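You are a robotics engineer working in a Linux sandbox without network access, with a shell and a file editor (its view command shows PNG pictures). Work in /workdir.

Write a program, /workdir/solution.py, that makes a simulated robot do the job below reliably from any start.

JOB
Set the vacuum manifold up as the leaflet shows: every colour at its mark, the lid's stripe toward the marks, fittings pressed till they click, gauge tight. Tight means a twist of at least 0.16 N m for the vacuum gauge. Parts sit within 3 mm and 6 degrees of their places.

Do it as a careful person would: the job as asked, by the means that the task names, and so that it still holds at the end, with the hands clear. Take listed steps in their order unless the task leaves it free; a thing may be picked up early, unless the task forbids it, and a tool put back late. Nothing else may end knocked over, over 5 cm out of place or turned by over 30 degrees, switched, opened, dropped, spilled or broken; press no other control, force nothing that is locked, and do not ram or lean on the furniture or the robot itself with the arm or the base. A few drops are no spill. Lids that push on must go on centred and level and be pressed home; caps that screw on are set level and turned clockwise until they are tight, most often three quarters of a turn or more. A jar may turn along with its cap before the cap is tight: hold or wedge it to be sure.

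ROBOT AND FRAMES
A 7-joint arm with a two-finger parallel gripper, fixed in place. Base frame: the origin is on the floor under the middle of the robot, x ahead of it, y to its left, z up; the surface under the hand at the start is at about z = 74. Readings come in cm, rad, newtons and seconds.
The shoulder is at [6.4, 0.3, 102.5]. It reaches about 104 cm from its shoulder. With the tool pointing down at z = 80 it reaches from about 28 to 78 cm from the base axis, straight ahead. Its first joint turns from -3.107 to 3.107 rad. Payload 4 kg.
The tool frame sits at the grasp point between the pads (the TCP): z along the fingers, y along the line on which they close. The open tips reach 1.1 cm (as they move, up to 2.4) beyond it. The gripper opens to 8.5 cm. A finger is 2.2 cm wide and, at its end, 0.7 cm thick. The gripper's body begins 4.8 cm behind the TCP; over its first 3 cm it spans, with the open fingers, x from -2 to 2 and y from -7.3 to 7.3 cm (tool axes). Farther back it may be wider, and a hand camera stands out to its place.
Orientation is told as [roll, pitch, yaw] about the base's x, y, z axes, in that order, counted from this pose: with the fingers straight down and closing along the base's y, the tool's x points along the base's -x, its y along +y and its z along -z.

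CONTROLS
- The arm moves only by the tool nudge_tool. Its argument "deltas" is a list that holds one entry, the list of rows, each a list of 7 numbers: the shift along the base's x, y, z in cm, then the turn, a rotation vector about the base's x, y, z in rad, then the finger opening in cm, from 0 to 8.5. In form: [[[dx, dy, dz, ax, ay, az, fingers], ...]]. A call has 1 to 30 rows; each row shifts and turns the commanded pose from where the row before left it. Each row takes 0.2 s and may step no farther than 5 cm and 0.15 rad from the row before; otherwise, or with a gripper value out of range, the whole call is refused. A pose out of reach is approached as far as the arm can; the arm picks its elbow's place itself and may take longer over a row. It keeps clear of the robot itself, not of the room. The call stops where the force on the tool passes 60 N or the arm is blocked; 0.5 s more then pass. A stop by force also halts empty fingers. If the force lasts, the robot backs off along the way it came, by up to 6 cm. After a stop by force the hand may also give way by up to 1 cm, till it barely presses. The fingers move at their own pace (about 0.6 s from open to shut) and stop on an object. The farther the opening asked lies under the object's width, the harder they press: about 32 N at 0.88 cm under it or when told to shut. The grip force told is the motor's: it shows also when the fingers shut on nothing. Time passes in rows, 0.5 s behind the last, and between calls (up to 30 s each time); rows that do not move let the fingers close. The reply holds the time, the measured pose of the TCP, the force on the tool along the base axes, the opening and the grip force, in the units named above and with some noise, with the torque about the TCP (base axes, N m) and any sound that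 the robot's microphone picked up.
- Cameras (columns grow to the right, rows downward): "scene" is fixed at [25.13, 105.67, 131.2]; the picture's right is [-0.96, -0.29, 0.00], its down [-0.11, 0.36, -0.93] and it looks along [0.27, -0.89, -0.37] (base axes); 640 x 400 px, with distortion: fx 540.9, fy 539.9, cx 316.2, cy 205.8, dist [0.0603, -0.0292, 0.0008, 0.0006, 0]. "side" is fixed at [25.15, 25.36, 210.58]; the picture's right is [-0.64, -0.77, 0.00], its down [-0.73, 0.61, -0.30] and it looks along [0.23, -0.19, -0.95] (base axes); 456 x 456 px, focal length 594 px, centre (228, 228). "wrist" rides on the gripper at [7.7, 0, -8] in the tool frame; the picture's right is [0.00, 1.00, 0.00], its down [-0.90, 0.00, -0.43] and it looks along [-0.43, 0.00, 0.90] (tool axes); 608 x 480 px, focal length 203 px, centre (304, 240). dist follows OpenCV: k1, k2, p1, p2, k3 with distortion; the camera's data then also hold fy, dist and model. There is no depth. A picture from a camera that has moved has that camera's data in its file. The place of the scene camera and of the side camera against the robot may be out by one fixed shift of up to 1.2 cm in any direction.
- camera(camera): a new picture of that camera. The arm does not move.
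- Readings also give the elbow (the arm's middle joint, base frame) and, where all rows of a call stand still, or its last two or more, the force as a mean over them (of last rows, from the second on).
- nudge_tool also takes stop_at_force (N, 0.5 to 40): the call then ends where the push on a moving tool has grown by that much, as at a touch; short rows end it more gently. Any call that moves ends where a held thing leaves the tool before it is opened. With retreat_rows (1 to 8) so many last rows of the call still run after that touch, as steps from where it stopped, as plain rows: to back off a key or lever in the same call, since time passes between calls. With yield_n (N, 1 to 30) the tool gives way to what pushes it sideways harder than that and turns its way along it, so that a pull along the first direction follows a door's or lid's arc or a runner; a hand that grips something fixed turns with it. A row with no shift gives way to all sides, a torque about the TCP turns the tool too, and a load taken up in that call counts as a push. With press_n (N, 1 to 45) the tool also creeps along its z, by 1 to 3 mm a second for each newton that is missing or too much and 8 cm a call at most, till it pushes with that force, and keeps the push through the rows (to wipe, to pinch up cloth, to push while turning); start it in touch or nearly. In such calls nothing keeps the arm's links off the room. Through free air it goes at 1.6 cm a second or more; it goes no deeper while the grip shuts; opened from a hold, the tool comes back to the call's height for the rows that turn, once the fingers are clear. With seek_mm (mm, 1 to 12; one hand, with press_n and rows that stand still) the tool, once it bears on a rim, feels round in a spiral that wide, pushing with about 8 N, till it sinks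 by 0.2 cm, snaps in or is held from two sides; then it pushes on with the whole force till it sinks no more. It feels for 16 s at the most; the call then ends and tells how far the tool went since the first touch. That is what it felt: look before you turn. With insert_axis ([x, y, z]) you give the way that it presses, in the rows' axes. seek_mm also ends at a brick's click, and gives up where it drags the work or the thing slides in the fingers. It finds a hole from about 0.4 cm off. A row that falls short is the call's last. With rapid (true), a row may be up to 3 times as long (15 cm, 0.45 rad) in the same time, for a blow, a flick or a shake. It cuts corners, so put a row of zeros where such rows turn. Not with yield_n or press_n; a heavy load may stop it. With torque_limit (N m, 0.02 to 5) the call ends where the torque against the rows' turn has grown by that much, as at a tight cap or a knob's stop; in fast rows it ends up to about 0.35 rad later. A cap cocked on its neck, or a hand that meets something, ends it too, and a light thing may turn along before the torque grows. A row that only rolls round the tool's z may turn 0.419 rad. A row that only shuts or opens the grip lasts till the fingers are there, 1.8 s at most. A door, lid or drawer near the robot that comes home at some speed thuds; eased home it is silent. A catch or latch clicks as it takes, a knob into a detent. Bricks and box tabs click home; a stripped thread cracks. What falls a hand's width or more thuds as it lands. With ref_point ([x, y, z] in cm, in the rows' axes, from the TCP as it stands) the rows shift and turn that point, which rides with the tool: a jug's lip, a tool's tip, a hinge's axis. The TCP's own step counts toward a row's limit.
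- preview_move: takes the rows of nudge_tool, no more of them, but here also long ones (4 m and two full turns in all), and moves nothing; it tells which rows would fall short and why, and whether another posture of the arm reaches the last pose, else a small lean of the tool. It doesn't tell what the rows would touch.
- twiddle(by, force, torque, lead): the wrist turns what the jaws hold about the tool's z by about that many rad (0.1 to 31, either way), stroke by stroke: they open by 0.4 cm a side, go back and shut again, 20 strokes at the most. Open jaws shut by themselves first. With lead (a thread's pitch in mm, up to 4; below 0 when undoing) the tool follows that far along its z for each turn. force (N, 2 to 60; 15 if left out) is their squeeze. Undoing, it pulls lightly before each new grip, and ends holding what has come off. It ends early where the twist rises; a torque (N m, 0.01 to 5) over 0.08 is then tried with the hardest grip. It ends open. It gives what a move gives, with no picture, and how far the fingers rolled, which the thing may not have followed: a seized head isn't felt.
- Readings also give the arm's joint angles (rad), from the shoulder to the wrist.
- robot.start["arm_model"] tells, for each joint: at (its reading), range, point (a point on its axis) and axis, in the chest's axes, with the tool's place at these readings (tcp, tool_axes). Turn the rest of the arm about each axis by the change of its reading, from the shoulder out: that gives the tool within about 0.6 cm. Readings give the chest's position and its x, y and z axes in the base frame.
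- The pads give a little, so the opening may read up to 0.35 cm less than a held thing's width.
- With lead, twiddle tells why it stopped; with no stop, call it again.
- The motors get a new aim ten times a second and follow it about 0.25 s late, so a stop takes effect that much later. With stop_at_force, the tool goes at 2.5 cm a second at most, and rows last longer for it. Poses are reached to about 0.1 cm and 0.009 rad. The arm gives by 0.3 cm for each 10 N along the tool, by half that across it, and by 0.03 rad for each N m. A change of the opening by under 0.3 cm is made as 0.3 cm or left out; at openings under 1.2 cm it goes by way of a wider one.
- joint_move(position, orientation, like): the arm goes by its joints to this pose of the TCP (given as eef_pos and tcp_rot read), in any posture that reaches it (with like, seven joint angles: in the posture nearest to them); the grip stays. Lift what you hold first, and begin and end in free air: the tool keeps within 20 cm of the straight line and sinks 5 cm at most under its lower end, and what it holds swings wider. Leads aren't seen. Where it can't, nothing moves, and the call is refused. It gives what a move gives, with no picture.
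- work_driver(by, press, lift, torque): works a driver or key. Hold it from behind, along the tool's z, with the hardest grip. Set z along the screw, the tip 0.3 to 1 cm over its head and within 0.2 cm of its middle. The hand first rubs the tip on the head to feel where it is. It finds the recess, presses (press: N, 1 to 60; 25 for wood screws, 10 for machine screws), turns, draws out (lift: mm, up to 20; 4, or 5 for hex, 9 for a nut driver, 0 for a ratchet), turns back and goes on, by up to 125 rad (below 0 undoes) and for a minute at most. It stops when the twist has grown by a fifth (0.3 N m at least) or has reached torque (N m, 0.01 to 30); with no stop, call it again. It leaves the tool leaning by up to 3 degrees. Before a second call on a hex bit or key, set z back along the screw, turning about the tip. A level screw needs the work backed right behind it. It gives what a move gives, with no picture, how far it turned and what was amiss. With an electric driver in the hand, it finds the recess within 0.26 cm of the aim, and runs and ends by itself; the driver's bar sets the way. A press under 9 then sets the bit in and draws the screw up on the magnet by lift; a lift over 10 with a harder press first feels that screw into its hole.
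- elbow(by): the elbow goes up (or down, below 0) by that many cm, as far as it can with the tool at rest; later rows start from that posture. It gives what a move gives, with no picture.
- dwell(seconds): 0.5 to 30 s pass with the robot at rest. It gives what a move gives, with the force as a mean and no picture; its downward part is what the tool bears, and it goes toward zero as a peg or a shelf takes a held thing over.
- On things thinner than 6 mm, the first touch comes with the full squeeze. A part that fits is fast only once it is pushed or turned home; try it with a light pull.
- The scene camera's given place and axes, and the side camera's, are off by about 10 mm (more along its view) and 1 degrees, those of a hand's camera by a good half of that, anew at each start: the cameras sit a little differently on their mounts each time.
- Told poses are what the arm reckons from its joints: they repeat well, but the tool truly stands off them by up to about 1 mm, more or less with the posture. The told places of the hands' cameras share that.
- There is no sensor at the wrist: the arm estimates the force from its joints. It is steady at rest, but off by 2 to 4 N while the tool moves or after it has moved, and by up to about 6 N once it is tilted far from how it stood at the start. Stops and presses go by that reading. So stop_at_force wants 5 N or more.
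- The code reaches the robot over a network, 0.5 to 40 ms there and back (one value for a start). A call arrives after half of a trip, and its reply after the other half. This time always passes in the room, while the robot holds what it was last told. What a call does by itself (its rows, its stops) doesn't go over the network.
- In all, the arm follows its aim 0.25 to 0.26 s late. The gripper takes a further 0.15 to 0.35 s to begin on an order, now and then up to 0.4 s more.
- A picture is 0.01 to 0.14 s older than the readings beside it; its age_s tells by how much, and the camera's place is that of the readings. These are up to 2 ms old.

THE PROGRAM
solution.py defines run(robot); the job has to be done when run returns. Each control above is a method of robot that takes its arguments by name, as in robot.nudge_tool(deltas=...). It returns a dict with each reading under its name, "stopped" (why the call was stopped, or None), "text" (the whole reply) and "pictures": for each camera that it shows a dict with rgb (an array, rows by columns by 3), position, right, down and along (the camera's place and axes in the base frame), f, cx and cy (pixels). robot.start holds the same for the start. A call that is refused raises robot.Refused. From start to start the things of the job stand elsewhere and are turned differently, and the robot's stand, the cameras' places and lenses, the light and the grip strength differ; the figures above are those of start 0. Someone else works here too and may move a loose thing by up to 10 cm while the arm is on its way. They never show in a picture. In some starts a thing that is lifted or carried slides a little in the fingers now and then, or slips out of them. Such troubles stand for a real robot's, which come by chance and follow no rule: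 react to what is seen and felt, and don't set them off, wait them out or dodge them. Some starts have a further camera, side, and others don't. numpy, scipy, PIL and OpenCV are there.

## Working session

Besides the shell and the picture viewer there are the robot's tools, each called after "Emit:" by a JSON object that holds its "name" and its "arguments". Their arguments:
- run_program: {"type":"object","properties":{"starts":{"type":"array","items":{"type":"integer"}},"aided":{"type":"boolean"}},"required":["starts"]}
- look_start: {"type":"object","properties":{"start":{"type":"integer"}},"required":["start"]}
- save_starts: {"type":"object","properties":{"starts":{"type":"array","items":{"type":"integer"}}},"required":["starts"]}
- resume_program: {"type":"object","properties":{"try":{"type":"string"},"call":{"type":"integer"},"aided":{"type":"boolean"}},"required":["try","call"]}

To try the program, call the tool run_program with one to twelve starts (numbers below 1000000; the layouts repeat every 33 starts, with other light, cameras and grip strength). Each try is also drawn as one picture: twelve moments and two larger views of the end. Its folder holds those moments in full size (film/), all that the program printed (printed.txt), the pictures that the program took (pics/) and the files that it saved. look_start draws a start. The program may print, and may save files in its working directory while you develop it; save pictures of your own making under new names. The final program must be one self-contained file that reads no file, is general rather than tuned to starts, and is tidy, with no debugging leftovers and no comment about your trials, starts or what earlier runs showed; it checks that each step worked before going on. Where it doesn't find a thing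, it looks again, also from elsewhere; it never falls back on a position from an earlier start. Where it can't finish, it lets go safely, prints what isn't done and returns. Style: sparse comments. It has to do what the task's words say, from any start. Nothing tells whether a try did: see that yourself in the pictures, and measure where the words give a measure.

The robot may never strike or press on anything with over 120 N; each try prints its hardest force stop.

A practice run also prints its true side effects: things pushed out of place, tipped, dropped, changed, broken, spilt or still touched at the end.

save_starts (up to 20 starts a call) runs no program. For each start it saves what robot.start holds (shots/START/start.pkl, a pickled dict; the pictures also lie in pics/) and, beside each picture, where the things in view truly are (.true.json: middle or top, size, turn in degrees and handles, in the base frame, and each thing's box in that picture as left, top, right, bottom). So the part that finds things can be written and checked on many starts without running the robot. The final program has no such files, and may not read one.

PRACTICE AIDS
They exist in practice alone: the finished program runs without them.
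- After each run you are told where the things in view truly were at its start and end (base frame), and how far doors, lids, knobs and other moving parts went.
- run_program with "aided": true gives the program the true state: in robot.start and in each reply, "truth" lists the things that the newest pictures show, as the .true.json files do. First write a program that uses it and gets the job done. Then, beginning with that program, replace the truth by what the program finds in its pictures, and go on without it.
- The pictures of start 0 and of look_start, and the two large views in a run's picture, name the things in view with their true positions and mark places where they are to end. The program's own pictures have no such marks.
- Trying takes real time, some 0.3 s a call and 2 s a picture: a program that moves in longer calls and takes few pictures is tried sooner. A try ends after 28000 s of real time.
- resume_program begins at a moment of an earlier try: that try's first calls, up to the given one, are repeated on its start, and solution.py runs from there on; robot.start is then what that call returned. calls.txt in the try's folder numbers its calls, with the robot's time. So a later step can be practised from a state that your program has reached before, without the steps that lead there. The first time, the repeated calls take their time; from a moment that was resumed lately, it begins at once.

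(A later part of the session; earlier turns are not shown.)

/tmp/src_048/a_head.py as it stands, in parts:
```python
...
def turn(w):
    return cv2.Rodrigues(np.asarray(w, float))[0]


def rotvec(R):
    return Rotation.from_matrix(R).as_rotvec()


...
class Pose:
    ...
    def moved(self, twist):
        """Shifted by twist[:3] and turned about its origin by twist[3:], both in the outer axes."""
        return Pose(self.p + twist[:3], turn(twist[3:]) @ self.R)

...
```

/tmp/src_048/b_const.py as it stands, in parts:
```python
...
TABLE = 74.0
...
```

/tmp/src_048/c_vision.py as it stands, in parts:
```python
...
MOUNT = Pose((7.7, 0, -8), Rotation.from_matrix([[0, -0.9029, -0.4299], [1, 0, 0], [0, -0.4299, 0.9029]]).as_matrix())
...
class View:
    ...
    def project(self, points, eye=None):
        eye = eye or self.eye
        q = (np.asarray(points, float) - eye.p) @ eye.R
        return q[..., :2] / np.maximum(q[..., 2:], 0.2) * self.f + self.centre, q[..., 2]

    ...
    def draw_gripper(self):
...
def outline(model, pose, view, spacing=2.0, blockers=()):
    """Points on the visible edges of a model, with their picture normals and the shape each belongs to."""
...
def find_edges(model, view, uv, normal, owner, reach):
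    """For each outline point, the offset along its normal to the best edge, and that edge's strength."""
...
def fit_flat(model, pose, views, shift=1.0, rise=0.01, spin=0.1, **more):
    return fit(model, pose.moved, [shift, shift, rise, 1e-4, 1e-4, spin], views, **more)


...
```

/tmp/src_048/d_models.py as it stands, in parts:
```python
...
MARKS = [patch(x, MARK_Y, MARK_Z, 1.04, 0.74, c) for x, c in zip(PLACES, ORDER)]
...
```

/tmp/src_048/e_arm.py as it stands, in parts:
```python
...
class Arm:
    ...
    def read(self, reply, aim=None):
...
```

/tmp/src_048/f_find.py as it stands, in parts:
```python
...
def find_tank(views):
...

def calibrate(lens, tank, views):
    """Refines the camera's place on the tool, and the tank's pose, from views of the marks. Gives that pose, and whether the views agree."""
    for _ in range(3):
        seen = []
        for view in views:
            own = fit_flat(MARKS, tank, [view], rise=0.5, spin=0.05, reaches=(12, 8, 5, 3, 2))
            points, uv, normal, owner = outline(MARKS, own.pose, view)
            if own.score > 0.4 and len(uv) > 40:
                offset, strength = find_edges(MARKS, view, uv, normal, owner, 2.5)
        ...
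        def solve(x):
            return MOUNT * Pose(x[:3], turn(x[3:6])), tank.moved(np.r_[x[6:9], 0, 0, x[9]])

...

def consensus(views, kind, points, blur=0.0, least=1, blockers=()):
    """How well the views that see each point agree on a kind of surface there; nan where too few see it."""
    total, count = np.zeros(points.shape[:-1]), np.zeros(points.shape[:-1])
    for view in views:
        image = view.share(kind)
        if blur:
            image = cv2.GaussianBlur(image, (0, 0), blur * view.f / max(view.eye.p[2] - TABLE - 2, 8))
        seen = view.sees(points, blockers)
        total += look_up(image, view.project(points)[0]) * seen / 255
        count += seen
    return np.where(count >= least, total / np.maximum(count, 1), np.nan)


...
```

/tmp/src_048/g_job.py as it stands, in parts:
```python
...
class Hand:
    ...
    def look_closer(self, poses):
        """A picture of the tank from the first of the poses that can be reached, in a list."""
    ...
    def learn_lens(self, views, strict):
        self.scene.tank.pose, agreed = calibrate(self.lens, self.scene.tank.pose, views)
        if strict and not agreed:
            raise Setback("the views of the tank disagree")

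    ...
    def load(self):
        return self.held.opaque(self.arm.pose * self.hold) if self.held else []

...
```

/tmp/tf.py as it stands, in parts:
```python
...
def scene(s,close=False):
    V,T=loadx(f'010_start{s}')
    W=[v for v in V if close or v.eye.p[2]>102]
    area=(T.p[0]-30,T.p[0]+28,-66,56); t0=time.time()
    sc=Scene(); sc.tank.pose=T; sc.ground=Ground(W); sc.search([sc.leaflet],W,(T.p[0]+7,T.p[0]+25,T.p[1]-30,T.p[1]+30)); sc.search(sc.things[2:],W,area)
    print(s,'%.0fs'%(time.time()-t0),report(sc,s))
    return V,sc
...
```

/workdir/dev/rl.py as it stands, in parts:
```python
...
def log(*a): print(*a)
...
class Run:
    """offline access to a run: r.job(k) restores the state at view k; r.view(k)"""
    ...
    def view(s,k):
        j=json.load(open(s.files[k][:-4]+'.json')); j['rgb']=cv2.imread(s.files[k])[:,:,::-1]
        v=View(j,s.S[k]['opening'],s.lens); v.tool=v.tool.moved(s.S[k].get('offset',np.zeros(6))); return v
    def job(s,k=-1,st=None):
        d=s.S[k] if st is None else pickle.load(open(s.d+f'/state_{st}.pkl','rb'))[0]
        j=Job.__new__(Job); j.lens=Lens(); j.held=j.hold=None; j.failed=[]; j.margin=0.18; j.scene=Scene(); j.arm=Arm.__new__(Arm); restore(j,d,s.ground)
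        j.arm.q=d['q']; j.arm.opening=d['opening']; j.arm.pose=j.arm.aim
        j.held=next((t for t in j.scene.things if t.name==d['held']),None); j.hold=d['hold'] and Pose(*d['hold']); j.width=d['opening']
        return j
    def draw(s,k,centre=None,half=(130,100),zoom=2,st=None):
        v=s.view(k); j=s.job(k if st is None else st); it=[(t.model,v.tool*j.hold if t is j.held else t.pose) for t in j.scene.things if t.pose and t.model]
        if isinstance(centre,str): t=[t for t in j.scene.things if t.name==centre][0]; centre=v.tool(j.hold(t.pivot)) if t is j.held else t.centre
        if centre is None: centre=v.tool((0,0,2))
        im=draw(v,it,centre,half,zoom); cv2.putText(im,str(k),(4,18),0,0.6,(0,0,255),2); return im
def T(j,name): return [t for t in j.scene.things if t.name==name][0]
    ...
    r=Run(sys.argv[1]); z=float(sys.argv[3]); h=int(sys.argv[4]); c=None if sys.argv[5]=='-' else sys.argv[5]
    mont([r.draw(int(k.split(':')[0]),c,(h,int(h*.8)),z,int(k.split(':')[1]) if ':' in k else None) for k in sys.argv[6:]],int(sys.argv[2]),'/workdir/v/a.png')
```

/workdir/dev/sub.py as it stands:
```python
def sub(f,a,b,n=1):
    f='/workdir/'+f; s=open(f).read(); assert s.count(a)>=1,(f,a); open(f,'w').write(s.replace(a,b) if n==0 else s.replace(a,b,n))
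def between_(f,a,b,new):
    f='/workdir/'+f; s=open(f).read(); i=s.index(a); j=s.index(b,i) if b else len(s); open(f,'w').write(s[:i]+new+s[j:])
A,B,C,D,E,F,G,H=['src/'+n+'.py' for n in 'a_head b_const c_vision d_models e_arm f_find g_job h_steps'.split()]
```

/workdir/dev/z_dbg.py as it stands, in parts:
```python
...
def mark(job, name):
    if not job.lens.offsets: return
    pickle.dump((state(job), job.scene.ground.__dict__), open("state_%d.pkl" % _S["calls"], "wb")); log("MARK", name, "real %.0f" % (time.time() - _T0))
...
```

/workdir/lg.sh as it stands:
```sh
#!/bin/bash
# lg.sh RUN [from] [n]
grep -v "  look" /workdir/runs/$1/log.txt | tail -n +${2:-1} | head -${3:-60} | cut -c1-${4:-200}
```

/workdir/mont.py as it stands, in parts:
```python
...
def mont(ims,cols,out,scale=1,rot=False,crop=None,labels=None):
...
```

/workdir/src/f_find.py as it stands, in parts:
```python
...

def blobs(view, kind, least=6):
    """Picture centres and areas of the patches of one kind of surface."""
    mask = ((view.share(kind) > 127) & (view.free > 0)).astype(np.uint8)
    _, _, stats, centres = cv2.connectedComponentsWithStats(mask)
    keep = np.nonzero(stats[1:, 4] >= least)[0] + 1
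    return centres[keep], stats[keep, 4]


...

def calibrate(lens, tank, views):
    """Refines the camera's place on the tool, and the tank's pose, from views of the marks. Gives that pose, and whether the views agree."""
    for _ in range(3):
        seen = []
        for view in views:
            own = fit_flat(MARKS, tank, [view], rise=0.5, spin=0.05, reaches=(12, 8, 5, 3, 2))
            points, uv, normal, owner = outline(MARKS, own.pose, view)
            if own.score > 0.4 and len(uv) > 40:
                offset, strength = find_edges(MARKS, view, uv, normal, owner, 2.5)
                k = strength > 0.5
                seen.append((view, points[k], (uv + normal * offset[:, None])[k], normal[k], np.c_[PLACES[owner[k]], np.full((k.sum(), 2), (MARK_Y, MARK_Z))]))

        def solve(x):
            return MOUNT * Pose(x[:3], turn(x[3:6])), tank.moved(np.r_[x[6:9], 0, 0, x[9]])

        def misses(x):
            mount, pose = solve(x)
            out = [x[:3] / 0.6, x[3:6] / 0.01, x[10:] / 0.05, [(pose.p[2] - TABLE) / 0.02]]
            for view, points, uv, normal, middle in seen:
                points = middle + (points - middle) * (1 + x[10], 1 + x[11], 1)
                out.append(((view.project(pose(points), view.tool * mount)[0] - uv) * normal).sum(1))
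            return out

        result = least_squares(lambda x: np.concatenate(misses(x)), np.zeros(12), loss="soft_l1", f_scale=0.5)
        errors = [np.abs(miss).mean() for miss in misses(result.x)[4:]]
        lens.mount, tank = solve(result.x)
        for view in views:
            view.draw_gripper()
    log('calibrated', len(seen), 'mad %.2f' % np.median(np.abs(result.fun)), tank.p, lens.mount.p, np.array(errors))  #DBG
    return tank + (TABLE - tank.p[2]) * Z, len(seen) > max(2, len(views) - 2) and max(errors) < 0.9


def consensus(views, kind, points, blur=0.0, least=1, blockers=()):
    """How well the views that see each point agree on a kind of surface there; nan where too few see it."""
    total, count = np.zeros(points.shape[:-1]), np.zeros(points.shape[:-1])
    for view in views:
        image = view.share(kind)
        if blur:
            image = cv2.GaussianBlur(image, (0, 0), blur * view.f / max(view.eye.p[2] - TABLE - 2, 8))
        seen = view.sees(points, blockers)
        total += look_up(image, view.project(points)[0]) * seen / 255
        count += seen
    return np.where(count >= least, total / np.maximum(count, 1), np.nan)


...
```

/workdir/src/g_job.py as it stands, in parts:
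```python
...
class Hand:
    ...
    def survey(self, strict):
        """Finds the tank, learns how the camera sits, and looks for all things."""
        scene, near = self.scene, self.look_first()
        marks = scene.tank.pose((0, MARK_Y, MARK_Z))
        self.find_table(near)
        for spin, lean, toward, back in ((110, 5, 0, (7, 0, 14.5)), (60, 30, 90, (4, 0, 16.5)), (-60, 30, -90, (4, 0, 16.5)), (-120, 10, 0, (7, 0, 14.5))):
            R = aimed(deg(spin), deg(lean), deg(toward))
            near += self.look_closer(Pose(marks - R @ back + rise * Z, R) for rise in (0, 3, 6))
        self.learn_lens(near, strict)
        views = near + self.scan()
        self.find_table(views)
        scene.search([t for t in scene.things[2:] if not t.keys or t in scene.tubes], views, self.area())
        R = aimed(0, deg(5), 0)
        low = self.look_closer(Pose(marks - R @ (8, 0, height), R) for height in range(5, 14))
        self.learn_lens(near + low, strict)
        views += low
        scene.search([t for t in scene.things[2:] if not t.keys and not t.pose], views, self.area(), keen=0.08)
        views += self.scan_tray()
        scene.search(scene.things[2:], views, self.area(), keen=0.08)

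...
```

View /workdir/runs/048_start207/film.png

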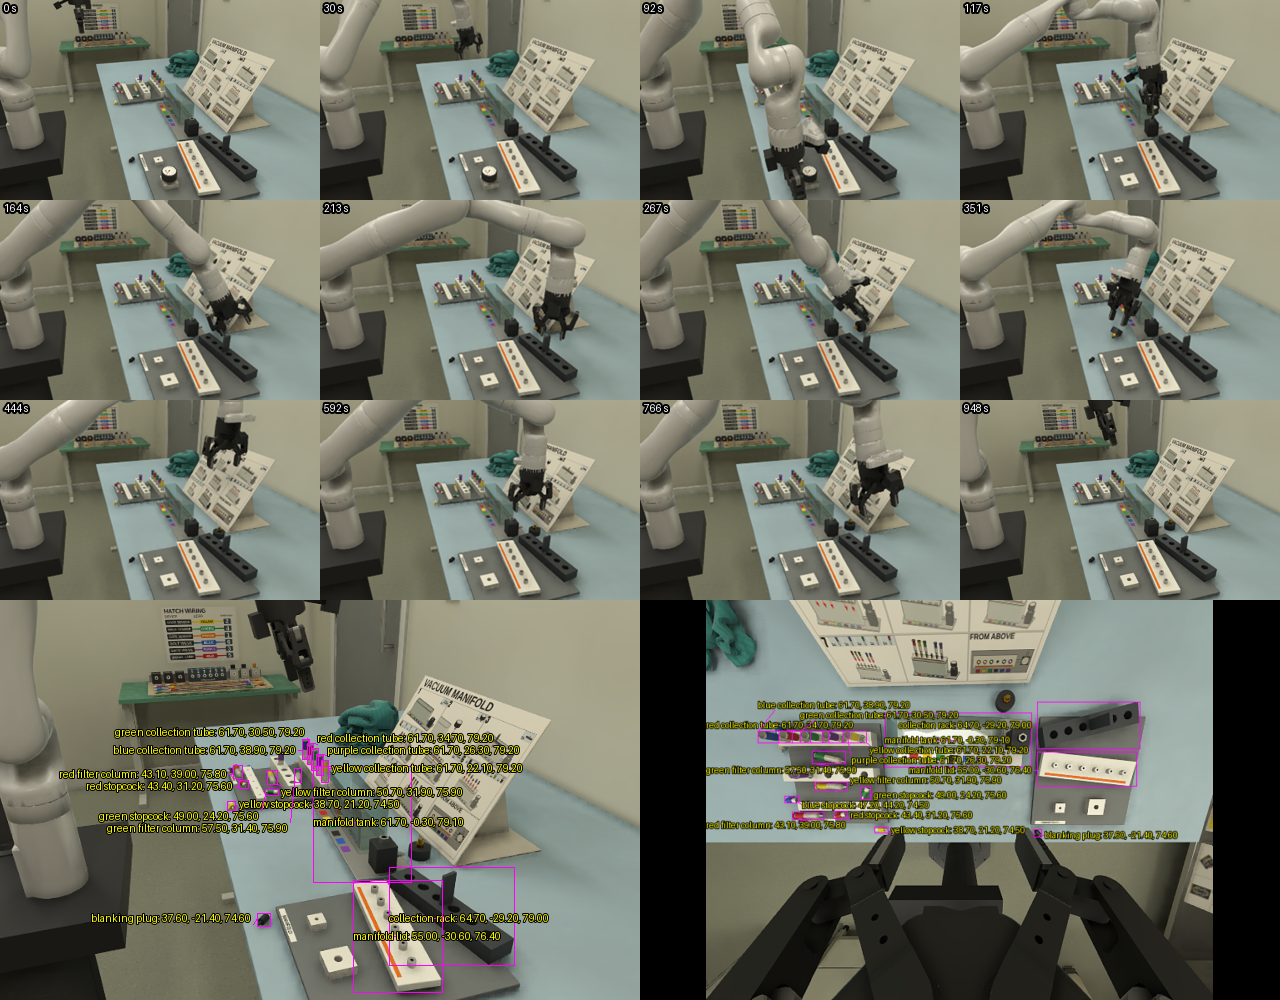

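```bash
cd /workdir; grep -h calibrated runs/04[0-8]*/log.txt | awk 'NR%2==0' | cut -c12-130; cd dev; python3 - <<'E'
from rl import *
r=Run('048_start207'); print(r.files[:12]); print(json.load(open(r.files[0][:-4]+'.json')))
ims=[]
for k in (0,1,2,3,4,10):
    v=r.view(k); j=r.job(st=35); im=draw(v,[(j.scene.tank.model,j.scene.tank.pose)],None,(304,240),1); cv2.putText(im,str(k),(4,18),0,0.6,(0,0,255),2); ims.append(im)
mont(ims,2,'/workdir/v/a.png')
E
```

```text
calibrated 6 mad 0.25 [59.6   2.02 73.98] [ 7.69 -0.3  -8.41] [0.34 0.29 0.32 0.29 0.3  0.25]
calibrated 6 mad 0.17 [68.9  -7.13 73.98] [ 7.27 -0.02 -7.64] [0.25 0.15 0.24 0.32 0.18 0.19]
calibrated 6 mad 0.19 [ 54.27 -12.06  73.97] [ 7.63  0.14 -6.5 ] [0.28 0.25 0.31 0.2  0.22 0.16]
calibrated 6 mad 0.19 [67.59 -5.97 73.99] [ 7.58  0.52 -7.97] [0.25 0.19 0.44 0.21 0.22 0.22]
calibrated 6 mad 0.17 [60.92 -7.72 73.98] [ 7.98 -0.03 -8.27] [0.23 0.15 0.24 0.24 0.17 0.18]
calibrated 6 mad 0.26 [55.04  2.84 73.94] [ 8.11 -0.68 -7.46] [0.37 0.22 0.34 0.38 0.27 0.27]
calibrated 5 mad 0.15 [72.14 -0.65 74.  ] [ 7.05 -0.25 -6.87] [0.17 0.22 0.15 0.15 0.17]
calibrated 6 mad 0.19 [61.13  8.26 74.  ] [ 7.92 -0.23 -8.17] [0.31 0.18 0.28 0.28 0.22 0.21]
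calibrated 6 mad 0.21 [62.32 -1.54 74.03] [ 8.26 -0.53 -8.02] [0.3  0.21 0.34 0.22 0.2  0.23]
calibrated 6 mad 0.31 [68.24 -0.72 74.  ] [ 7.38 -0.14 -7.21] [0.4  0.28 0.52 0.36 0.26 0.31]
calibrated 6 mad 0.22 [56.77  7.78 74.01] [ 7.41 -0.69 -7.99] [0.34 0.23 0.35 0.25 0.23 0.23]
calibrated 6 mad 0.22 [64.81  3.24 74.  ] [ 8.26 -0.37 -7.9 ] [0.26 0.37 0.27 0.25 0.27 0.22]
calibrated 6 mad 0.28 [66.2  -3.61 74.11] [ 7.83 -0.34 -7.69] [0.59 0.37 0.39 0.3  0.32 0.25]
calibrated 6 mad 0.20 [65.43  3.51 73.92] [ 8.06  0.2  -8.98] [0.26 0.17 0.32 0.23 0.18 0.23]
calibrated 6 mad 0.24 [62.33 -1.47 73.99] [ 8.3  -0.37 -8.02] [0.38 0.25 0.4  0.3  0.23 0.29]
calibrated 6 mad 0.32 [68.26 -0.76 74.  ] [ 7.44 -0.22 -7.24] [0.45 0.4  0.5  0.29 0.33 0.34]
calibrated 6 mad 0.19 [59.97 -2.2  74.17] [ 7.64 -0.1  -7.95] [0.27 0.24 0.28 0.25 0.21 0.19]
calibrated 6 mad 0.22 [71.09 -2.38 73.95] [ 7.74  0.27 -6.56] [0.31 0.23 0.33 0.27 0.23 0.23]
calibrated 6 mad 0.22 [ 54.59 -11.54  74.  ] [ 7.2  -0.34 -6.86] [0.34 0.2  0.3  0.3  0.23 0.24]
calibrated 6 mad 0.24 [62.6  -2.41 73.99] [ 7.55  0.18 -6.49] [0.35 0.28 0.41 0.31 0.23 0.21]
calibrated 6 mad 0.18 [ 68.16 -11.98  74.  ] [ 6.99 -0.29 -8.19] [0.16 0.17 0.23 0.54 0.24 0.19]
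calibrated 6 mad 0.16 [61.81  9.01 73.98] [ 7.38 -0.73 -8.73] [0.22 0.16 0.42 0.23 0.18 0.15]
calibrated 6 mad 0.17 [62.55 -1.92 73.97] [ 7.44 -0.65 -7.27] [0.2  0.2  0.25 0.23 0.15 0.18]
calibrated 6 mad 0.25 [63.58  3.79 74.06] [ 8.49 -0.21 -9.44] [0.87 0.31 0.34 0.25 0.26 0.22]
calibrated 6 mad 0.27 [62.2   2.81 74.39] [ 8.94 -0.18 -9.67] [0.39 0.41 0.27 0.41 0.35 0.24]
calibrated 5 mad 0.22 [ 73.74 -11.88  74.06] [ 6.71  0.24 -7.97] [0.24 0.46 0.36 0.39 0.17]
calibrated 6 mad 0.23 [63.71 -2.48 74.09] [ 7.7  -0.47 -8.52] [0.34 0.21 0.45 0.43 0.22 0.24]
calibrated 6 mad 0.24 [61.57 -7.92 73.98] [ 7.89 -0.17 -7.8 ] [0.37 0.22 0.35 0.34 0.25 0.24]
['/workdir/runs/048_start207/pics/006_wrist.png', '/workdir/runs/048_start207/pics/009_wrist.png', '/workdir/runs/048_start207/pics/011_wrist.png', '/workdir/runs/048_start207/pics/014_wrist.png', '/workdir/runs/048_start207/pics/016_wrist.png', '/workdir/runs/048_start207/pics/019_wrist.png', '/workdir/runs/048_start207/pics/021_wrist.png', '/workdir/runs/048_start207/pics/023_wrist.png', '/workdir/runs/048_start207/pics/026_wrist.png', '/workdir/runs/048_start207/pics/028_wrist.png', '/workdir/runs/048_start207/pics/031_wrist.png', '/workdir/runs/048_start207/pics/033_wrist.png']
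{'position': [55.41, -0.11, 112.01], 'right': [-0.0014, -1.0, -0.0007], 'down': [-0.9806, 0.0013, 0.1961], 'along': [-0.1961, 0.001, -0.9806], 'f': 202.7, 'cx': 304.0, 'cy': 240.0, 'age_s': 0.03}
```

View /workdir/v/a.png

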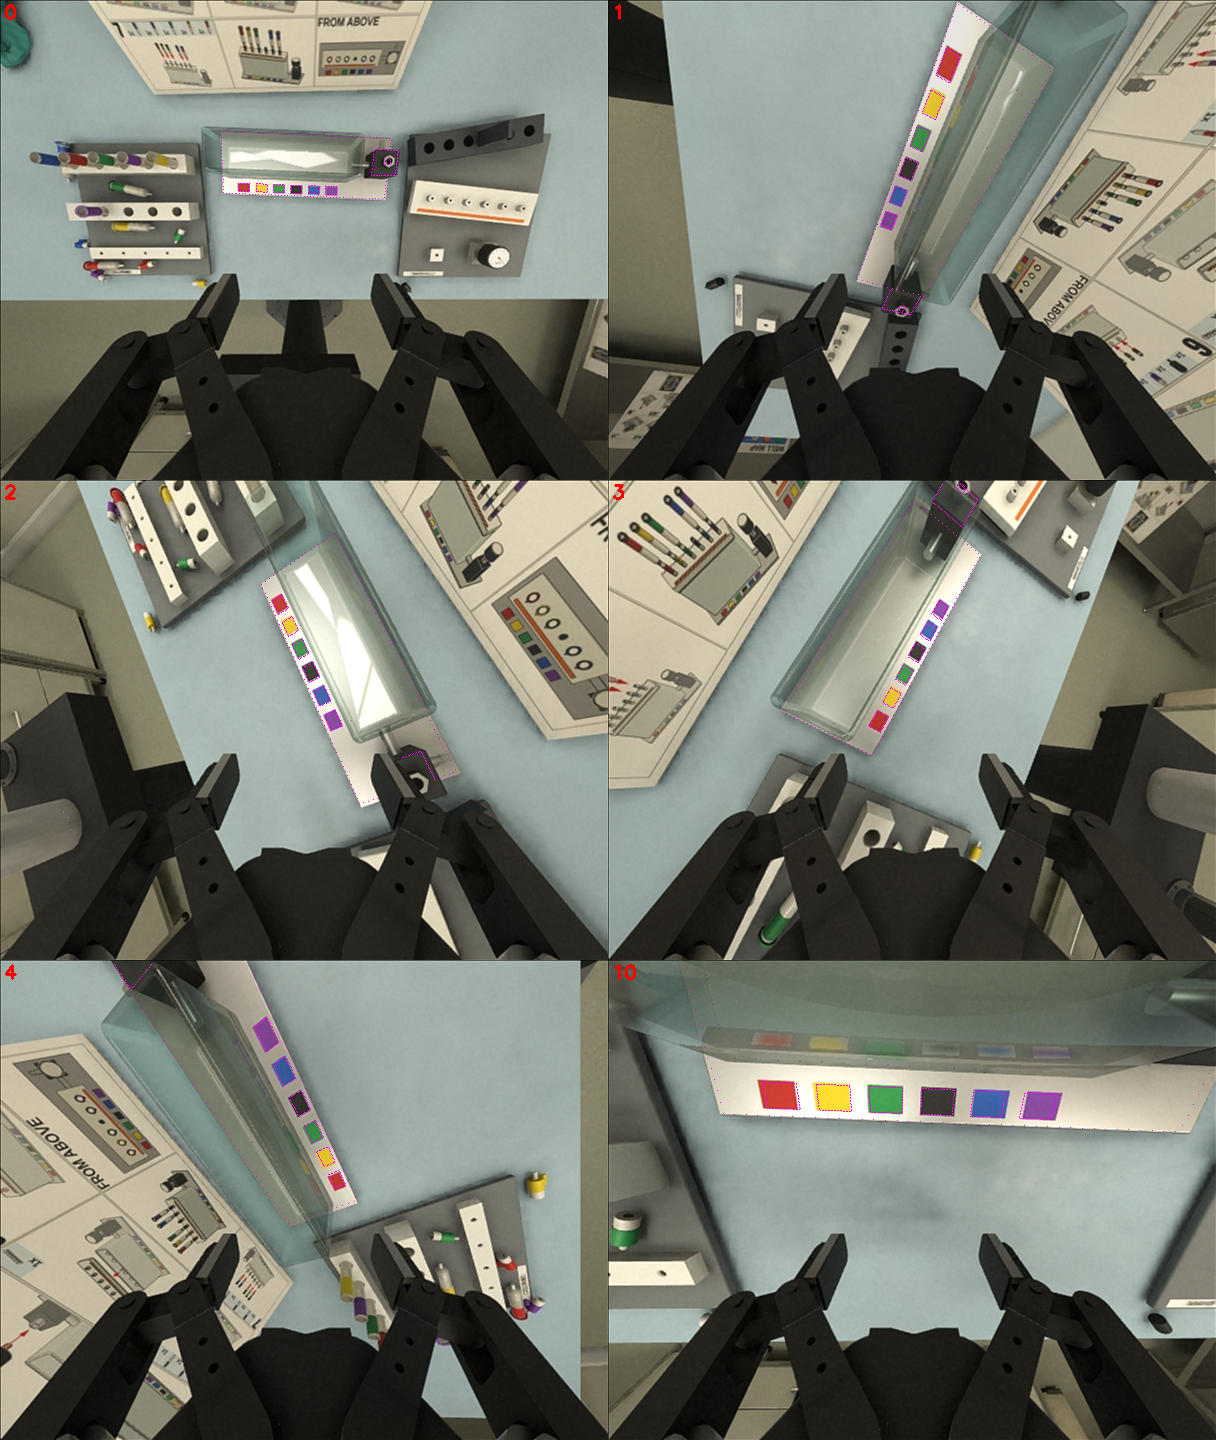

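```bash
cd /workdir/dev; cat > t_cal.py <<'E'
from rl import *
import re
src=open('/workdir/src/f_find.py').read(); src=src[src.index('def calibrate'):src.index('def consensus')]
def variant(name,f):
    g=dict(globals()); g['log']=lambda *a: L.append(a); exec(f(src),g); return g['calibrate']
L=[]
V=dict(old=variant('old',lambda s:s), fixed=variant('fixed',lambda s:s.replace('np.r_[x[6:9], 0, 0, x[9]]','np.r_[x[6:8], 0, 0, 0, x[9]]')))
for name in sys.argv[1:]:
    r=Run(name); n=[i for i,l in enumerate(open(r.d+'/log.txt')) if 'calibrated' in l]
    lines=open(r.d+'/log.txt').readlines(); first=sum('  look' in l for l in lines[:n[0]]); second=sum('  look' in l for l in lines[:n[1]])
    ks=list(range(first))+([second-1] if second-first>5 else [])
    for vn,f in V.items():
        r.lens.mount=MOUNT; views=[r.view(k) for k in ks]; t=find_tank(views[:1]) or find_tank(views)
        t,ok=f(r.lens,t,views[:first]); t,ok=f(r.lens,t,views)
        print(name,vn,*L[-1][1:],np.degrees(rotvec(MOUNT.R.T@r.lens.mount.R)),'%.2f'%np.degrees(t.yaw))
E
python3 t_cal.py 048_start207 048_start205 046_start57 041_start54 048_start220 048_start200
```

```text
048_start207 old 6 mad 0.27 [62.2   2.81 74.39] [ 8.94 -0.18 -9.67] [0.39 0.41 0.27 0.41 0.35 0.24] [-1.29 -0.42  2.3 ] -94.55
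048_start207 fixed 6 mad 0.35 [62.24  2.83 74.  ] [ 8.98 -0.21 -9.28] [0.53 0.26 0.67 0.98 0.62 0.26] [-1.44 -0.27  2.19] -94.39
048_start205 old 6 mad 0.25 [63.58  3.79 74.06] [ 8.49 -0.21 -9.44] [0.87 0.31 0.34 0.25 0.26 0.22] [-0.75  0.94  0.04] -84.64
048_start205 fixed 6 mad 0.26 [63.59  3.79 74.  ] [ 8.51 -0.21 -9.39] [0.87 0.3  0.44 0.23 0.26 0.21] [-0.79  0.92  0.12] -84.71
046_start57 old 6 mad 0.19 [59.97 -2.2  74.17] [ 7.64 -0.1  -7.95] [0.27 0.24 0.28 0.25 0.21 0.19] [0.23 0.08 0.67] -95.63
046_start57 fixed 6 mad 0.23 [59.99 -2.19 74.  ] [ 7.67 -0.11 -7.79] [0.28 0.18 0.37 0.62 0.29 0.19] [0.13 0.13 0.65] -95.59
041_start54 old 6 mad 0.20 [65.43  3.51 73.92] [ 8.06  0.2  -8.98] [0.26 0.17 0.32 0.23 0.18 0.23] [-0.23  0.03  0.  ] -83.27
041_start54 fixed 6 mad 0.21 [65.42  3.52 74.  ] [ 8.05  0.2  -9.06] [0.27 0.19 0.33 0.32 0.2  0.23] [-0.18  0.05 -0.09] -83.18
048_start220 old 6 mad 0.23 [63.71 -2.48 74.09] [ 7.7  -0.47 -8.52] [0.34 0.21 0.45 0.43 0.22 0.24] [-0.35  0.16  0.95] -89.56
048_start220 fixed 6 mad 0.24 [63.72 -2.49 74.  ] [ 7.72 -0.47 -8.43] [0.35 0.21 0.56 0.41 0.24 0.25] [-0.39  0.14  1.01] -89.62
048_start200 old 6 mad 0.16 [61.81  9.01 73.98] [ 7.38 -0.73 -8.73] [0.22 0.16 0.42 0.23 0.18 0.15] [ 0.03  0.17 -0.17] -102.46
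048_start200 fixed 6 mad 0.16 [61.81  9.01 74.  ] [ 7.38 -0.73 -8.75] [0.22 0.17 0.43 0.23 0.18 0.15] [ 0.04  0.17 -0.2 ] -102.43
```

```bash
cd /workdir; ls shots | head -3; ls shots/1000 shots/1000/pics; python3 -c "
import json,glob
for f in sorted(glob.glob('shots/1000/pics/*.true.json'))[:1]: print(str(json.load(open(f)))[:700])"; cat dev/sv.py
```

```text
0
1
10
shots/1000:
pics
start.pkl

shots/1000/pics:
000_scene.json
000_scene.png
000_scene.true.json
000_side.json
000_side.png
000_side.true.json
000_wrist.json
000_wrist.png
000_wrist.true.json
{'time_s': 0.0, 'things': [{'name': 'manifold tank', 'centre': [54.8, -0.4, 79.1], 'size': [31.0, 11.0, 10.2], 'yaw': -87.0, 'tilt': 0, 'foot_top_z': [74.0, 84.2], 'box': [242, 168, 309, 243]}, {'name': 'collection rack', 'centre': [66.6, -26.5, 78.7], 'size': [21.1, 4.5, 7.9], 'yaw': -172.0, 'tilt': 4, 'foot_top_z': [74.0, 83.4], 'box': [238, 151, 300, 179]}, {'name': 'manifold lid', 'centre': [48.1, -31.1, 76.4], 'size': [22.4, 5.8, 2.7], 'yaw': -86.0, 'tilt': 0, 'foot_top_z': [75.1, 77.8], 'box': [311, 159, 340, 188]}, {'name': 'red collection tube', 'centre': [56.7, 34.7, 79.2], 'size': [1.6, 1.6, 7.6], 'yaw': -90.0, 'tilt': 0, 'foot_top_z': [75.4, 83.0], 'box': [210, 241, 220, 269]}, {'
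from rl import *
from tf import report
import time,resource,lib
def survey(run,extra=()):
    r=Run(run); n=[k for k,d in enumerate(r.S) if d['calls']<=min(int(f.split('_')[-1][:-4]) for f in glob.glob(r.d+'/state_*.pkl'))]
    vs=[r.view(k) for k in n]; j=r.job(n[-1]); sc=j.scene
    for t in sc.things[2:]: t.pose=None
    if r.lens.burnt: sc.ground=Ground(vs); sc.search([sc.leaflet],vs,(sc.tank.pose.p[0]+7,sc.tank.pose.p[0]+25,-30,30)); print("burnt",r.lens.table,sc.leaflet.pose.p)
    t0=time.time(); sc.search(sc.things[2:],vs,j.area(),keen=0.08)
    print(run,'%.0fs'%(time.time()-t0),report(sc,int(run.split('start')[1])),resource.getrusage(0).ru_maxrss//1024,'MB')
    return r,j,vs
if __name__=='__main__':
    for a in sys.argv[1:]: survey(a)
```

```bash
cd /workdir/dev; python3 - <<'E'
from sub import *
between_(F,'def calibrate(','def consensus(','''def calibrate(lens, tank, views):
    """Refines the camera's place on the tool, and the tank's pose, from views of the marks; the tool may stand a little off in each.
    Gives that pose, and the views that agree with it."""
    for _ in range(3):
        seen = {}
        for view in views:
            own = fit_flat(MARKS, tank, [view], rise=0.5, spin=0.05, reaches=(12, 8, 5, 3, 2))
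            points, uv, normal, owner = outline(MARKS, own.pose, view)
            if own.score > 0.4 and len(uv) > 40:
                offset, strength = find_edges(MARKS, view, uv, normal, owner, 2.5)
                k = strength > 0.5
                seen[view] = points[k], (uv + normal * offset[:, None])[k], normal[k], np.array([mark.centre for mark in MARKS])[owner[k]]
        sigma = np.r_[0.7, 0.7, 0.9, [0.012] * 3, 9, 9, 1, 0.05, 0.05, [SLIP] * 3 * len(seen)]

        def solve(x):
            return MOUNT * Pose(x[:3], turn(x[3:6])), tank.moved(np.r_[x[6:8], 0, 0, 0, x[8]])

        def misses(x):
            mount, pose = solve(x)
            for (view, (points, uv, normal, middle)), slip in zip(seen.items(), x[11:].reshape(-1, 3)):
                points = middle + (points - middle) * (1 + x[9], 1 + x[10], 1)
                yield ((view.project(pose(points), view.tool * mount + slip)[0] - uv) * normal).sum(1)

        def residuals(x):
            miss = np.concatenate([[], *misses(x)])
            return np.r_[x / sigma, miss * np.sqrt(2 / (1 + np.hypot(1, 2 * miss)))]

        x = least_squares(residuals, 0 * sigma, x_scale=sigma.clip(max=1)).x
        agreeing = [view for view, miss, slip in zip(seen, misses(x), x[11:].reshape(-1, 3)) if np.abs(miss).mean() < 0.6 and np.linalg.norm(slip) < 0.35]
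        errors = np.array([np.abs(miss).mean() for miss in misses(x)])  #DBG
        lens.mount, tank = solve(x)
        for view in views:
            view.draw_gripper()
    log('calibrated', len(seen), len(agreeing), tank.p, "%.2f" % np.degrees(tank.yaw), lens.mount.p, np.degrees(x[3:6]), errors, np.linalg.norm(x[11:].reshape(-1, 3), axis=1))  #DBG
    return tank, agreeing


''')
sub(F,'def blobs(','''SLIP = 0.05


def blobs(''')
E
cat > t_cal.py <<'E'
from rl import *
import time
def truth(n):
    for k in range(1000,1080):
        if k%33==n%33:
            t=json.load(open(f'/workdir/shots/{k}/pics/000_wrist.true.json'))['things'][0]; assert 'tank' in t['name']; return t
L=[]; log=lambda *a: L.append(a); R=[]
for name in sys.argv[1:]:
    name=os.path.basename(name); r=Run(name); n=[i for i,l in enumerate(open(r.d+'/log.txt')) if 'calibrated' in l]
    if len(n)!=2: continue
    lines=open(r.d+'/log.txt').readlines(); first=sum('  look' in l for l in lines[:n[0]]); second=sum('  look' in l for l in lines[:n[1]])
    t=truth(int(name.split('start')[1])); old=Pose(*r.S[second]['things']['tank'][0]); out=[np.degrees(old.yaw)-t['yaw']]
    r.lens.mount=MOUNT; views=[r.view(k) for k in range(second)]; p=find_tank(views[:1]) or find_tank(views)
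    p+=(TABLE-p.p[2])*Z
    p,ok=calibrate(r.lens,p,views[:first]); out.append(np.degrees(p.yaw)-t['yaw']); t0=time.time()
    p,ok=calibrate(r.lens,p,views); out.append(np.degrees(p.yaw)-t['yaw']); R.append(out)
    print(name,np.array(out),p((3.1,-0.35,0))[:2]-t['centre'][:2],L[-1][1],L[-1][2],*L[-1][5:7],'%.2f %.2f'%(L[-1][7].max(),L[-1][8].max()),'%.1fs'%(time.time()-t0))
print(np.mean(R,0),np.std(R,0))
E
python3 t_cal.py ../runs/04[0168]_*
```

```text
Traceback (most recent call last):
  File "/workdir/dev/t_cal.py", line 17, in <module>
    print(name,np.array(out),p((3.1,-0.35,0))[:2]-t['centre'][:2],L[-1][1],L[-1][2],*L[-1][5:7],'%.2f %.2f'%(L[-1][7].max(),L[-1][8].max()),'%.1fs'%(time.time()-t0))
                                                                  ~^^^^
IndexError: list index out of range
```

```bash
cd /workdir/dev; sed -i 's/^L=\[\]; log=lambda \*a: L.append(a); R=\[\]/L=[]; lib.log=lambda *a: L.append(a); R=[]/' t_cal.py; python3 t_cal.py ../runs/04[0168]_*
```

```text
040_start103 [0.98 0.86 0.85] [0.02 0.06] 2 2 [ 7.61 -0.32 -8.49] [-0.2  -0.38 -0.1 ] 0.27 0.01 0.6s
040_start67 [0.07 0.33 0.52] [0.02 0.11] 10 10 [ 7.31 -0.04 -7.67] [-0.69 -0.56 -0.35] 0.25 0.06 1.0s
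040_start69 [0.45 0.47 0.56] [0.01 0.11] 10 10 [ 7.63  0.19 -6.55] [-0.48  0.04 -0.36] 0.22 0.07 1.1s
040_start72 [-0.23 -0.37 -0.46] [-0.04  0.11] 9 9 [ 7.55  0.49 -7.99] [ 0.15 -0.06 -0.1 ] 0.40 0.05 0.9s
040_start74 [-0.1  -0.09 -0.07] [-0.06  0.14] 9 9 [ 7.97 -0.02 -8.3 ] [-0.11 -0.79  0.21] 0.24 0.05 0.8s
040_start76 [-0.15 -0.23  0.02] [0.05 0.14] 10 10 [ 8.13 -0.56 -7.56] [-0.13  0.16 -0.41] 0.34 0.06 1.0s
040_start77 [0.16 0.08 0.11] [-0.02  0.06] 9 9 [ 7.03 -0.26 -6.88] [ 0.12 -0.17 -0.24] 0.22 0.03 1.0s
041_start136 [-0.27  0.04  0.2 ] [-0.08  0.  ] 10 10 [ 7.89 -0.22 -8.17] [ 0.31 -0.16  0.27] 0.31 0.05 1.2s
041_start47 [-0.77 -0.66 -0.03] [-0.04  0.13] 10 10 [ 8.27 -0.51 -8.01] [-0.27  0.51 -0.45] 0.33 0.04 1.0s
041_start49 [0.72 0.49 0.08] [-0.13  0.04] 10 10 [ 7.39 -0.16 -7.23] [-0.21 -0.38  0.66] 0.45 0.05 1.2s
041_start50 [0.42 0.21 0.2 ] [-0.06  0.03] 9 9 [ 7.5  -0.77 -8.03] [ 0.19 -0.86  0.26] 0.32 0.07 1.1s
041_start51 [0.8  0.32 0.53] [0.  0.1] 10 10 [ 8.17 -0.29 -7.86] [-0.    0.16 -0.37] 0.21 0.08 1.0s
041_start53 [0.26 0.64 0.51] [0.15 0.01] 10 10 [ 7.95 -0.22 -7.65] [0.05 0.17 0.37] 0.20 0.11 1.1s
041_start54 [0.73 0.61 0.48] [0.03 0.07] 9 9 [ 8.05  0.26 -9.1 ] [-0.16 -0.18  0.19] 0.28 0.05 0.9s
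046_start47 [-0.23 -0.45 -0.02] [-0.03  0.14] 10 10 [ 8.26 -0.5  -8.03] [-0.24  0.47 -0.42] 0.33 0.08 1.0s
046_start49 [0.19 0.09 0.09] [-0.14  0.03] 10 10 [ 7.37 -0.15 -7.24] [-0.16 -0.39  0.64] 0.46 0.05 1.2s
046_start57 [-0.63 -0.26 -0.12] [-0.04  0.08] 10 10 [ 7.63 -0.08 -7.82] [0.19 0.2  0.15] 0.25 0.10 0.9s
046_start60 [-0.21 -0.07 -0.22] [0.   0.09] 10 10 [ 7.73  0.23 -6.62] [-0.4  -0.32  0.42] 0.37 0.04 1.1s
046_start62 [0.32 0.27 0.35] [-0.04  0.23] 10 10 [ 7.15 -0.39 -6.86] [ 0.05 -0.07 -0.09] 0.33 0.04 1.1s
046_start63 [ 0.1  -0.12  0.03] [0.02 0.13] 10 10 [ 7.54  0.17 -6.54] [ 0.37 -0.06 -0.14] 0.36 0.06 1.1s
046_start65 [-0.46 -0.54 -0.46] [-0.06  0.01] 9 9 [ 7.  -0.3 -8.2] [-0.63  0.03 -0.01] 0.45 0.05 1.0s
048_start200 [-0.46 -0.55 -0.27] [0.   0.16] 10 10 [ 7.38 -0.71 -8.77] [ 0.05  0.21 -0.38] 0.40 0.03 1.0s
048_start203 [-0.62 -0.65 -0.51] [-0.04  0.06] 10 10 [ 7.42 -0.66 -7.29] [ 0.22  0.27 -0.12] 0.25 0.05 1.0s
048_start205 [-0.64 -0.81 -0.39] [-0.08  0.07] 9 9 [ 8.24 -0.08 -9.39] [-0.15  0.76 -0.29] 0.25 0.10 0.9s
048_start207 [-2.55 -0.78 -0.18] [0.02 0.08] 9 9 [ 8.51  0.01 -9.31] [-0.47 -0.   -0.13] 0.27 0.19 0.9s
048_start213 [-0.1   0.07 -0.01] [0.   0.11] 8 8 [ 6.87  0.18 -7.97] [ 0.23 -0.11 -0.26] 0.26 0.12 0.7s
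048_start220 [-1.56 -1.09 -0.45] [-0.05  0.19] 9 9 [ 7.73 -0.37 -8.45] [-0.47  0.34 -0.2 ] 0.37 0.09 0.9s
048_start229 [0.28 0.13 0.26] [-0.08  0.08] 10 10 [ 7.87 -0.17 -7.83] [ 0.05  0.5  -0.07] 0.39 0.04 1.1s
[-0.12 -0.07  0.06] [0.72 0.49 0.35]
```

```bash
cd /workdir/dev; python3 - <<'E'
from sub import *
sub(F,'''SLIP = 0.05


''','')
sub(F,'[SLIP] * 3','[0.05] * 3')
sub(F,'Gives that pose, and the views that agree with it.','Gives that pose, and whether the views agree.')
sub(F,'''        agreeing = [view for view, miss, slip in zip(seen, misses(x), x[11:].reshape(-1, 3)) if np.abs(miss).mean() < 0.6 and np.linalg.norm(slip) < 0.35]
''','''        agreed = all(np.abs(miss).mean() < 0.8 for miss in misses(x)) and np.abs(x[11:]).max(initial=0) < 0.3
''')
sub(F,"len(seen), len(agreeing), tank.p","len(seen), agreed, tank.p")
sub(F,"return tank, agreeing","return tank, agreed and len(seen) >= np.clip(len(views) - 1, 3, 5)")
sub(G,'''        low = self.look_closer(Pose(marks - R @ (8, 0, height), R) for height in range(5, 14))
        self.learn_lens(near + low, strict)
        views += low
''','''        views += self.look_closer(Pose(marks - R @ (8, 0, height), R) for height in range(5, 14))
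        self.learn_lens(views, strict)
''')
from rl import *
r=Run('048_start207'); j=r.job(st=455) if 0 else r.job(-1)
for t in j.scene.things[:7]: print(t.name, t.pose and (t.pose.p, np.degrees(t.pose.yaw)))
import glob; print(glob.glob(r.d+'/state*'))
j=r.job(st=455)
for t in j.scene.things: print(t.name, t.pose and (t.pose.p, t.pose.R[:,2]))
E
cd ..; ./lg.sh 048_start213 1 50 180
```

```text
tank (array([62.14,  2.52, 74.  ]), np.float64(-94.69780922323402))
leaflet (array([74.73,  4.88, 74.  ]), np.float64(0.0))
parts tray (array([45.64, 31.03, 74.01]), np.float64(-2.180806979324902))
lid (array([ 54.99, -30.39,  76.03]), np.float64(-98.16390496775452))
rack (array([98.66, 25.58, 74.62]), np.float64(-133.55322199168393))
lid tray (array([ 53.27, -31.09,  74.  ]), np.float64(-1.7453367346677426))
gauge None
['/workdir/runs/048_start207/state_452.pkl', '/workdir/runs/048_start207/state_455.pkl', '/workdir/runs/048_start207/state_397.pkl', '/workdir/runs/048_start207/state_35.pkl']
tank (array([62.14,  2.52, 74.  ]), array([0., 0., 1.]))
leaflet (array([74.73,  4.88, 74.  ]), array([0., 0., 1.]))
parts tray (array([45.64, 31.03, 74.01]), array([-0.,  0.,  1.]))
lid (array([ 54.99, -30.39,  76.03]), array([ 0.02, -0.03,  1.  ]))
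rack None
lid tray (array([ 53.27, -31.09,  74.  ]), array([-0.,  0.,  1.]))
gauge None
red tube (array([61.79, 34.62, 75.41]), array([-0.,  0.,  1.]))
yellow tube (array([51.65, 28.07, 76.13]), array([-0.01,  0.82,  0.57]))
green tube (array([61.63, 30.42, 75.41]), array([-0.,  0.,  1.]))
blue tube (array([61.95, 38.81, 75.41]), array([-0.,  0.,  1.]))
purple tube (array([41.47, 36.66, 79.7 ]), array([-0.08,  0.76, -0.65]))
red column (array([42.69, 36.12, 75.75]), array([0.02, 1.  , 0.04]))
yellow column (array([49.91, 28.69, 75.75]), array([0.09, 1.  , 0.04]))
green column (array([56.7 , 27.84, 77.27]), array([ 0.27,  0.95, -0.13]))
blue column (array([59.02, 44.35, 75.46]), array([ 0.9 , -0.37,  0.21]))
purple column (array([53.21, 29.06, 83.27]), array([ 0.11,  0.87, -0.48]))
red stopcock (array([42.75, 33.31, 76.46]), array([ 0.24, -0.97, -0.1 ]))
yellow stopcock (array([38.63, 20.6 , 74.94]), array([0.13, 0.98, 0.17]))
green stopcock (array([47.67, 25.17, 77.05]), array([ 0.83, -0.54, -0.14]))
blue stopcock (array([46.95, 46.39, 74.61]), array([-0.09, -1.  , -0.  ]))
purple stopcock (array([42.35, 42.85, 76.67]), array([-0.51, -0.86, -0.03]))
plug (array([ 39.12, -18.7 ,  75.26]), array([-0.8 , -0.57, -0.16]))
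  11    25 calibrated 4 mad 0.27 [ 73.75 -11.86  74.07] [ 7.05  0.18 -8.14] [0.24 0.25 0.34 0.33]
  23    50 calibrated 5 mad 0.22 [ 73.74 -11.88  74.06] [ 6.71  0.24 -7.97] [0.24 0.46 0.36 0.39 0.17]
  33    62 MARK survey real 116
  33    62 missing []
  33    62 gauge trouble 0.2
  37    97   refit lid tray 0.62 586 [-0.17  0.02 -0.  ]
  37    97   refit gauge 0.77 541 [-0.26  0.02  0.04]
  37    97   at [ 56.68 -47.38  75.17] [0. 0. 1.] yaw 0.0 seat [ 71.49 -27.72  80.6 ]
  37    97   grip cost 0.00 open 5.25 lean 0 [0.   0.   4.25] axis [ 0.  0. -1.] tried 1
  41   108   last look 0.65 179 aside 0.02, all 0.77 [-0.  0.  0.]
  44   111   at grip [0.09 0.08 0.09] [-0.2 -1.1 -0.8] None
  45   113   shut 4.21 of 4.15 37.3 [-0.3 -1.1 -1. ] None
  47   116   SETBACK stopped in row 2: the held thing left the tool; the commanded pose is now the measured one
  48   117   HEARD thud
  49   118 gauge trouble 1.4
  61   139   tank 0.72 [-0.01  0.07  0.  ]
  79   179   tank 0.70 [ 0.01 -0.02 -0.  ]
  89   217   tank 0.74 [ 0.09 -0.1  -0.  ]
 107   254   tank 0.63 [ 0.1  -0.07 -0.  ]
 117   291   tank 0.83 [0.11 0.08 0.  ]
 135   328   tank 0.72 [0.09 0.09 0.  ]
 145   368   tank 0.77 [ 0.12 -0.01 -0.  ]
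 163   406   tank 0.72 [0.11 0.01 0.  ]
 163   406   SETBACK not found
 165   435 gauge trouble 3.6
 175   446   tank 0.77 [ 0.12  0.08 -0.  ]
 193   488   tank 0.71 [ 0.1   0.08 -0.  ]
 203   528   tank 0.70 [0.11 0.09 0.  ]
 221   569   tank 0.72 [0.09 0.06 0.01]
 225   596   refit parts tray 0.68 959 [-0.02 -0.15  0.  ]
 225   596   refit gauge 0.21 135 [-0.1  -0.27 -0.14]
 225   596   refit blue tube 0.81 124 [-0.01 -0.07  0.02]
 225   596   refit red column 0.84 176 [ 0.   -0.18  0.  ]
 225   596   refit green column 0.56 264 [ 0.01 -0.02 -0.17]
 225   596   searched ['gauge'] missing ['gauge']
 241   613   tank 0.77 [0.11 0.14 0.01]
 259   652   tank 0.73 [0.1  0.14 0.01]
 263   680   refit parts tray 0.70 820 [-0.1  0.  -0. ]
 263   680   refit gauge 0.40 151 [0.24 0.06 0.1 ]
 263   680   refit blue tube 0.79 202 [-0.14 -0.05  0.01]
 263   680   refit red column 0.70 238 [-0.07 -0.03  0.  ]
 263   680   refit green column 0.21 252 [-0.14 -0.04  0.3 ]
 263   680   searched ['gauge', 'green column'] missing ['gauge']
 279   697   tank 0.80 [ 0.11  0.08 -0.  ]
 297   735   tank 0.75 [0.09 0.07 0.  ]
 297   735   SETBACK not found
 299   762 gauge trouble 5.8
 315   779   tank 0.72 [0.08 0.08 0.  ]
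 333   818   tank 0.70 [0.07 0.07 0.  ]
 337   847   refit parts tray 0.68 701 [-0.05  0.1   0.  ]
```

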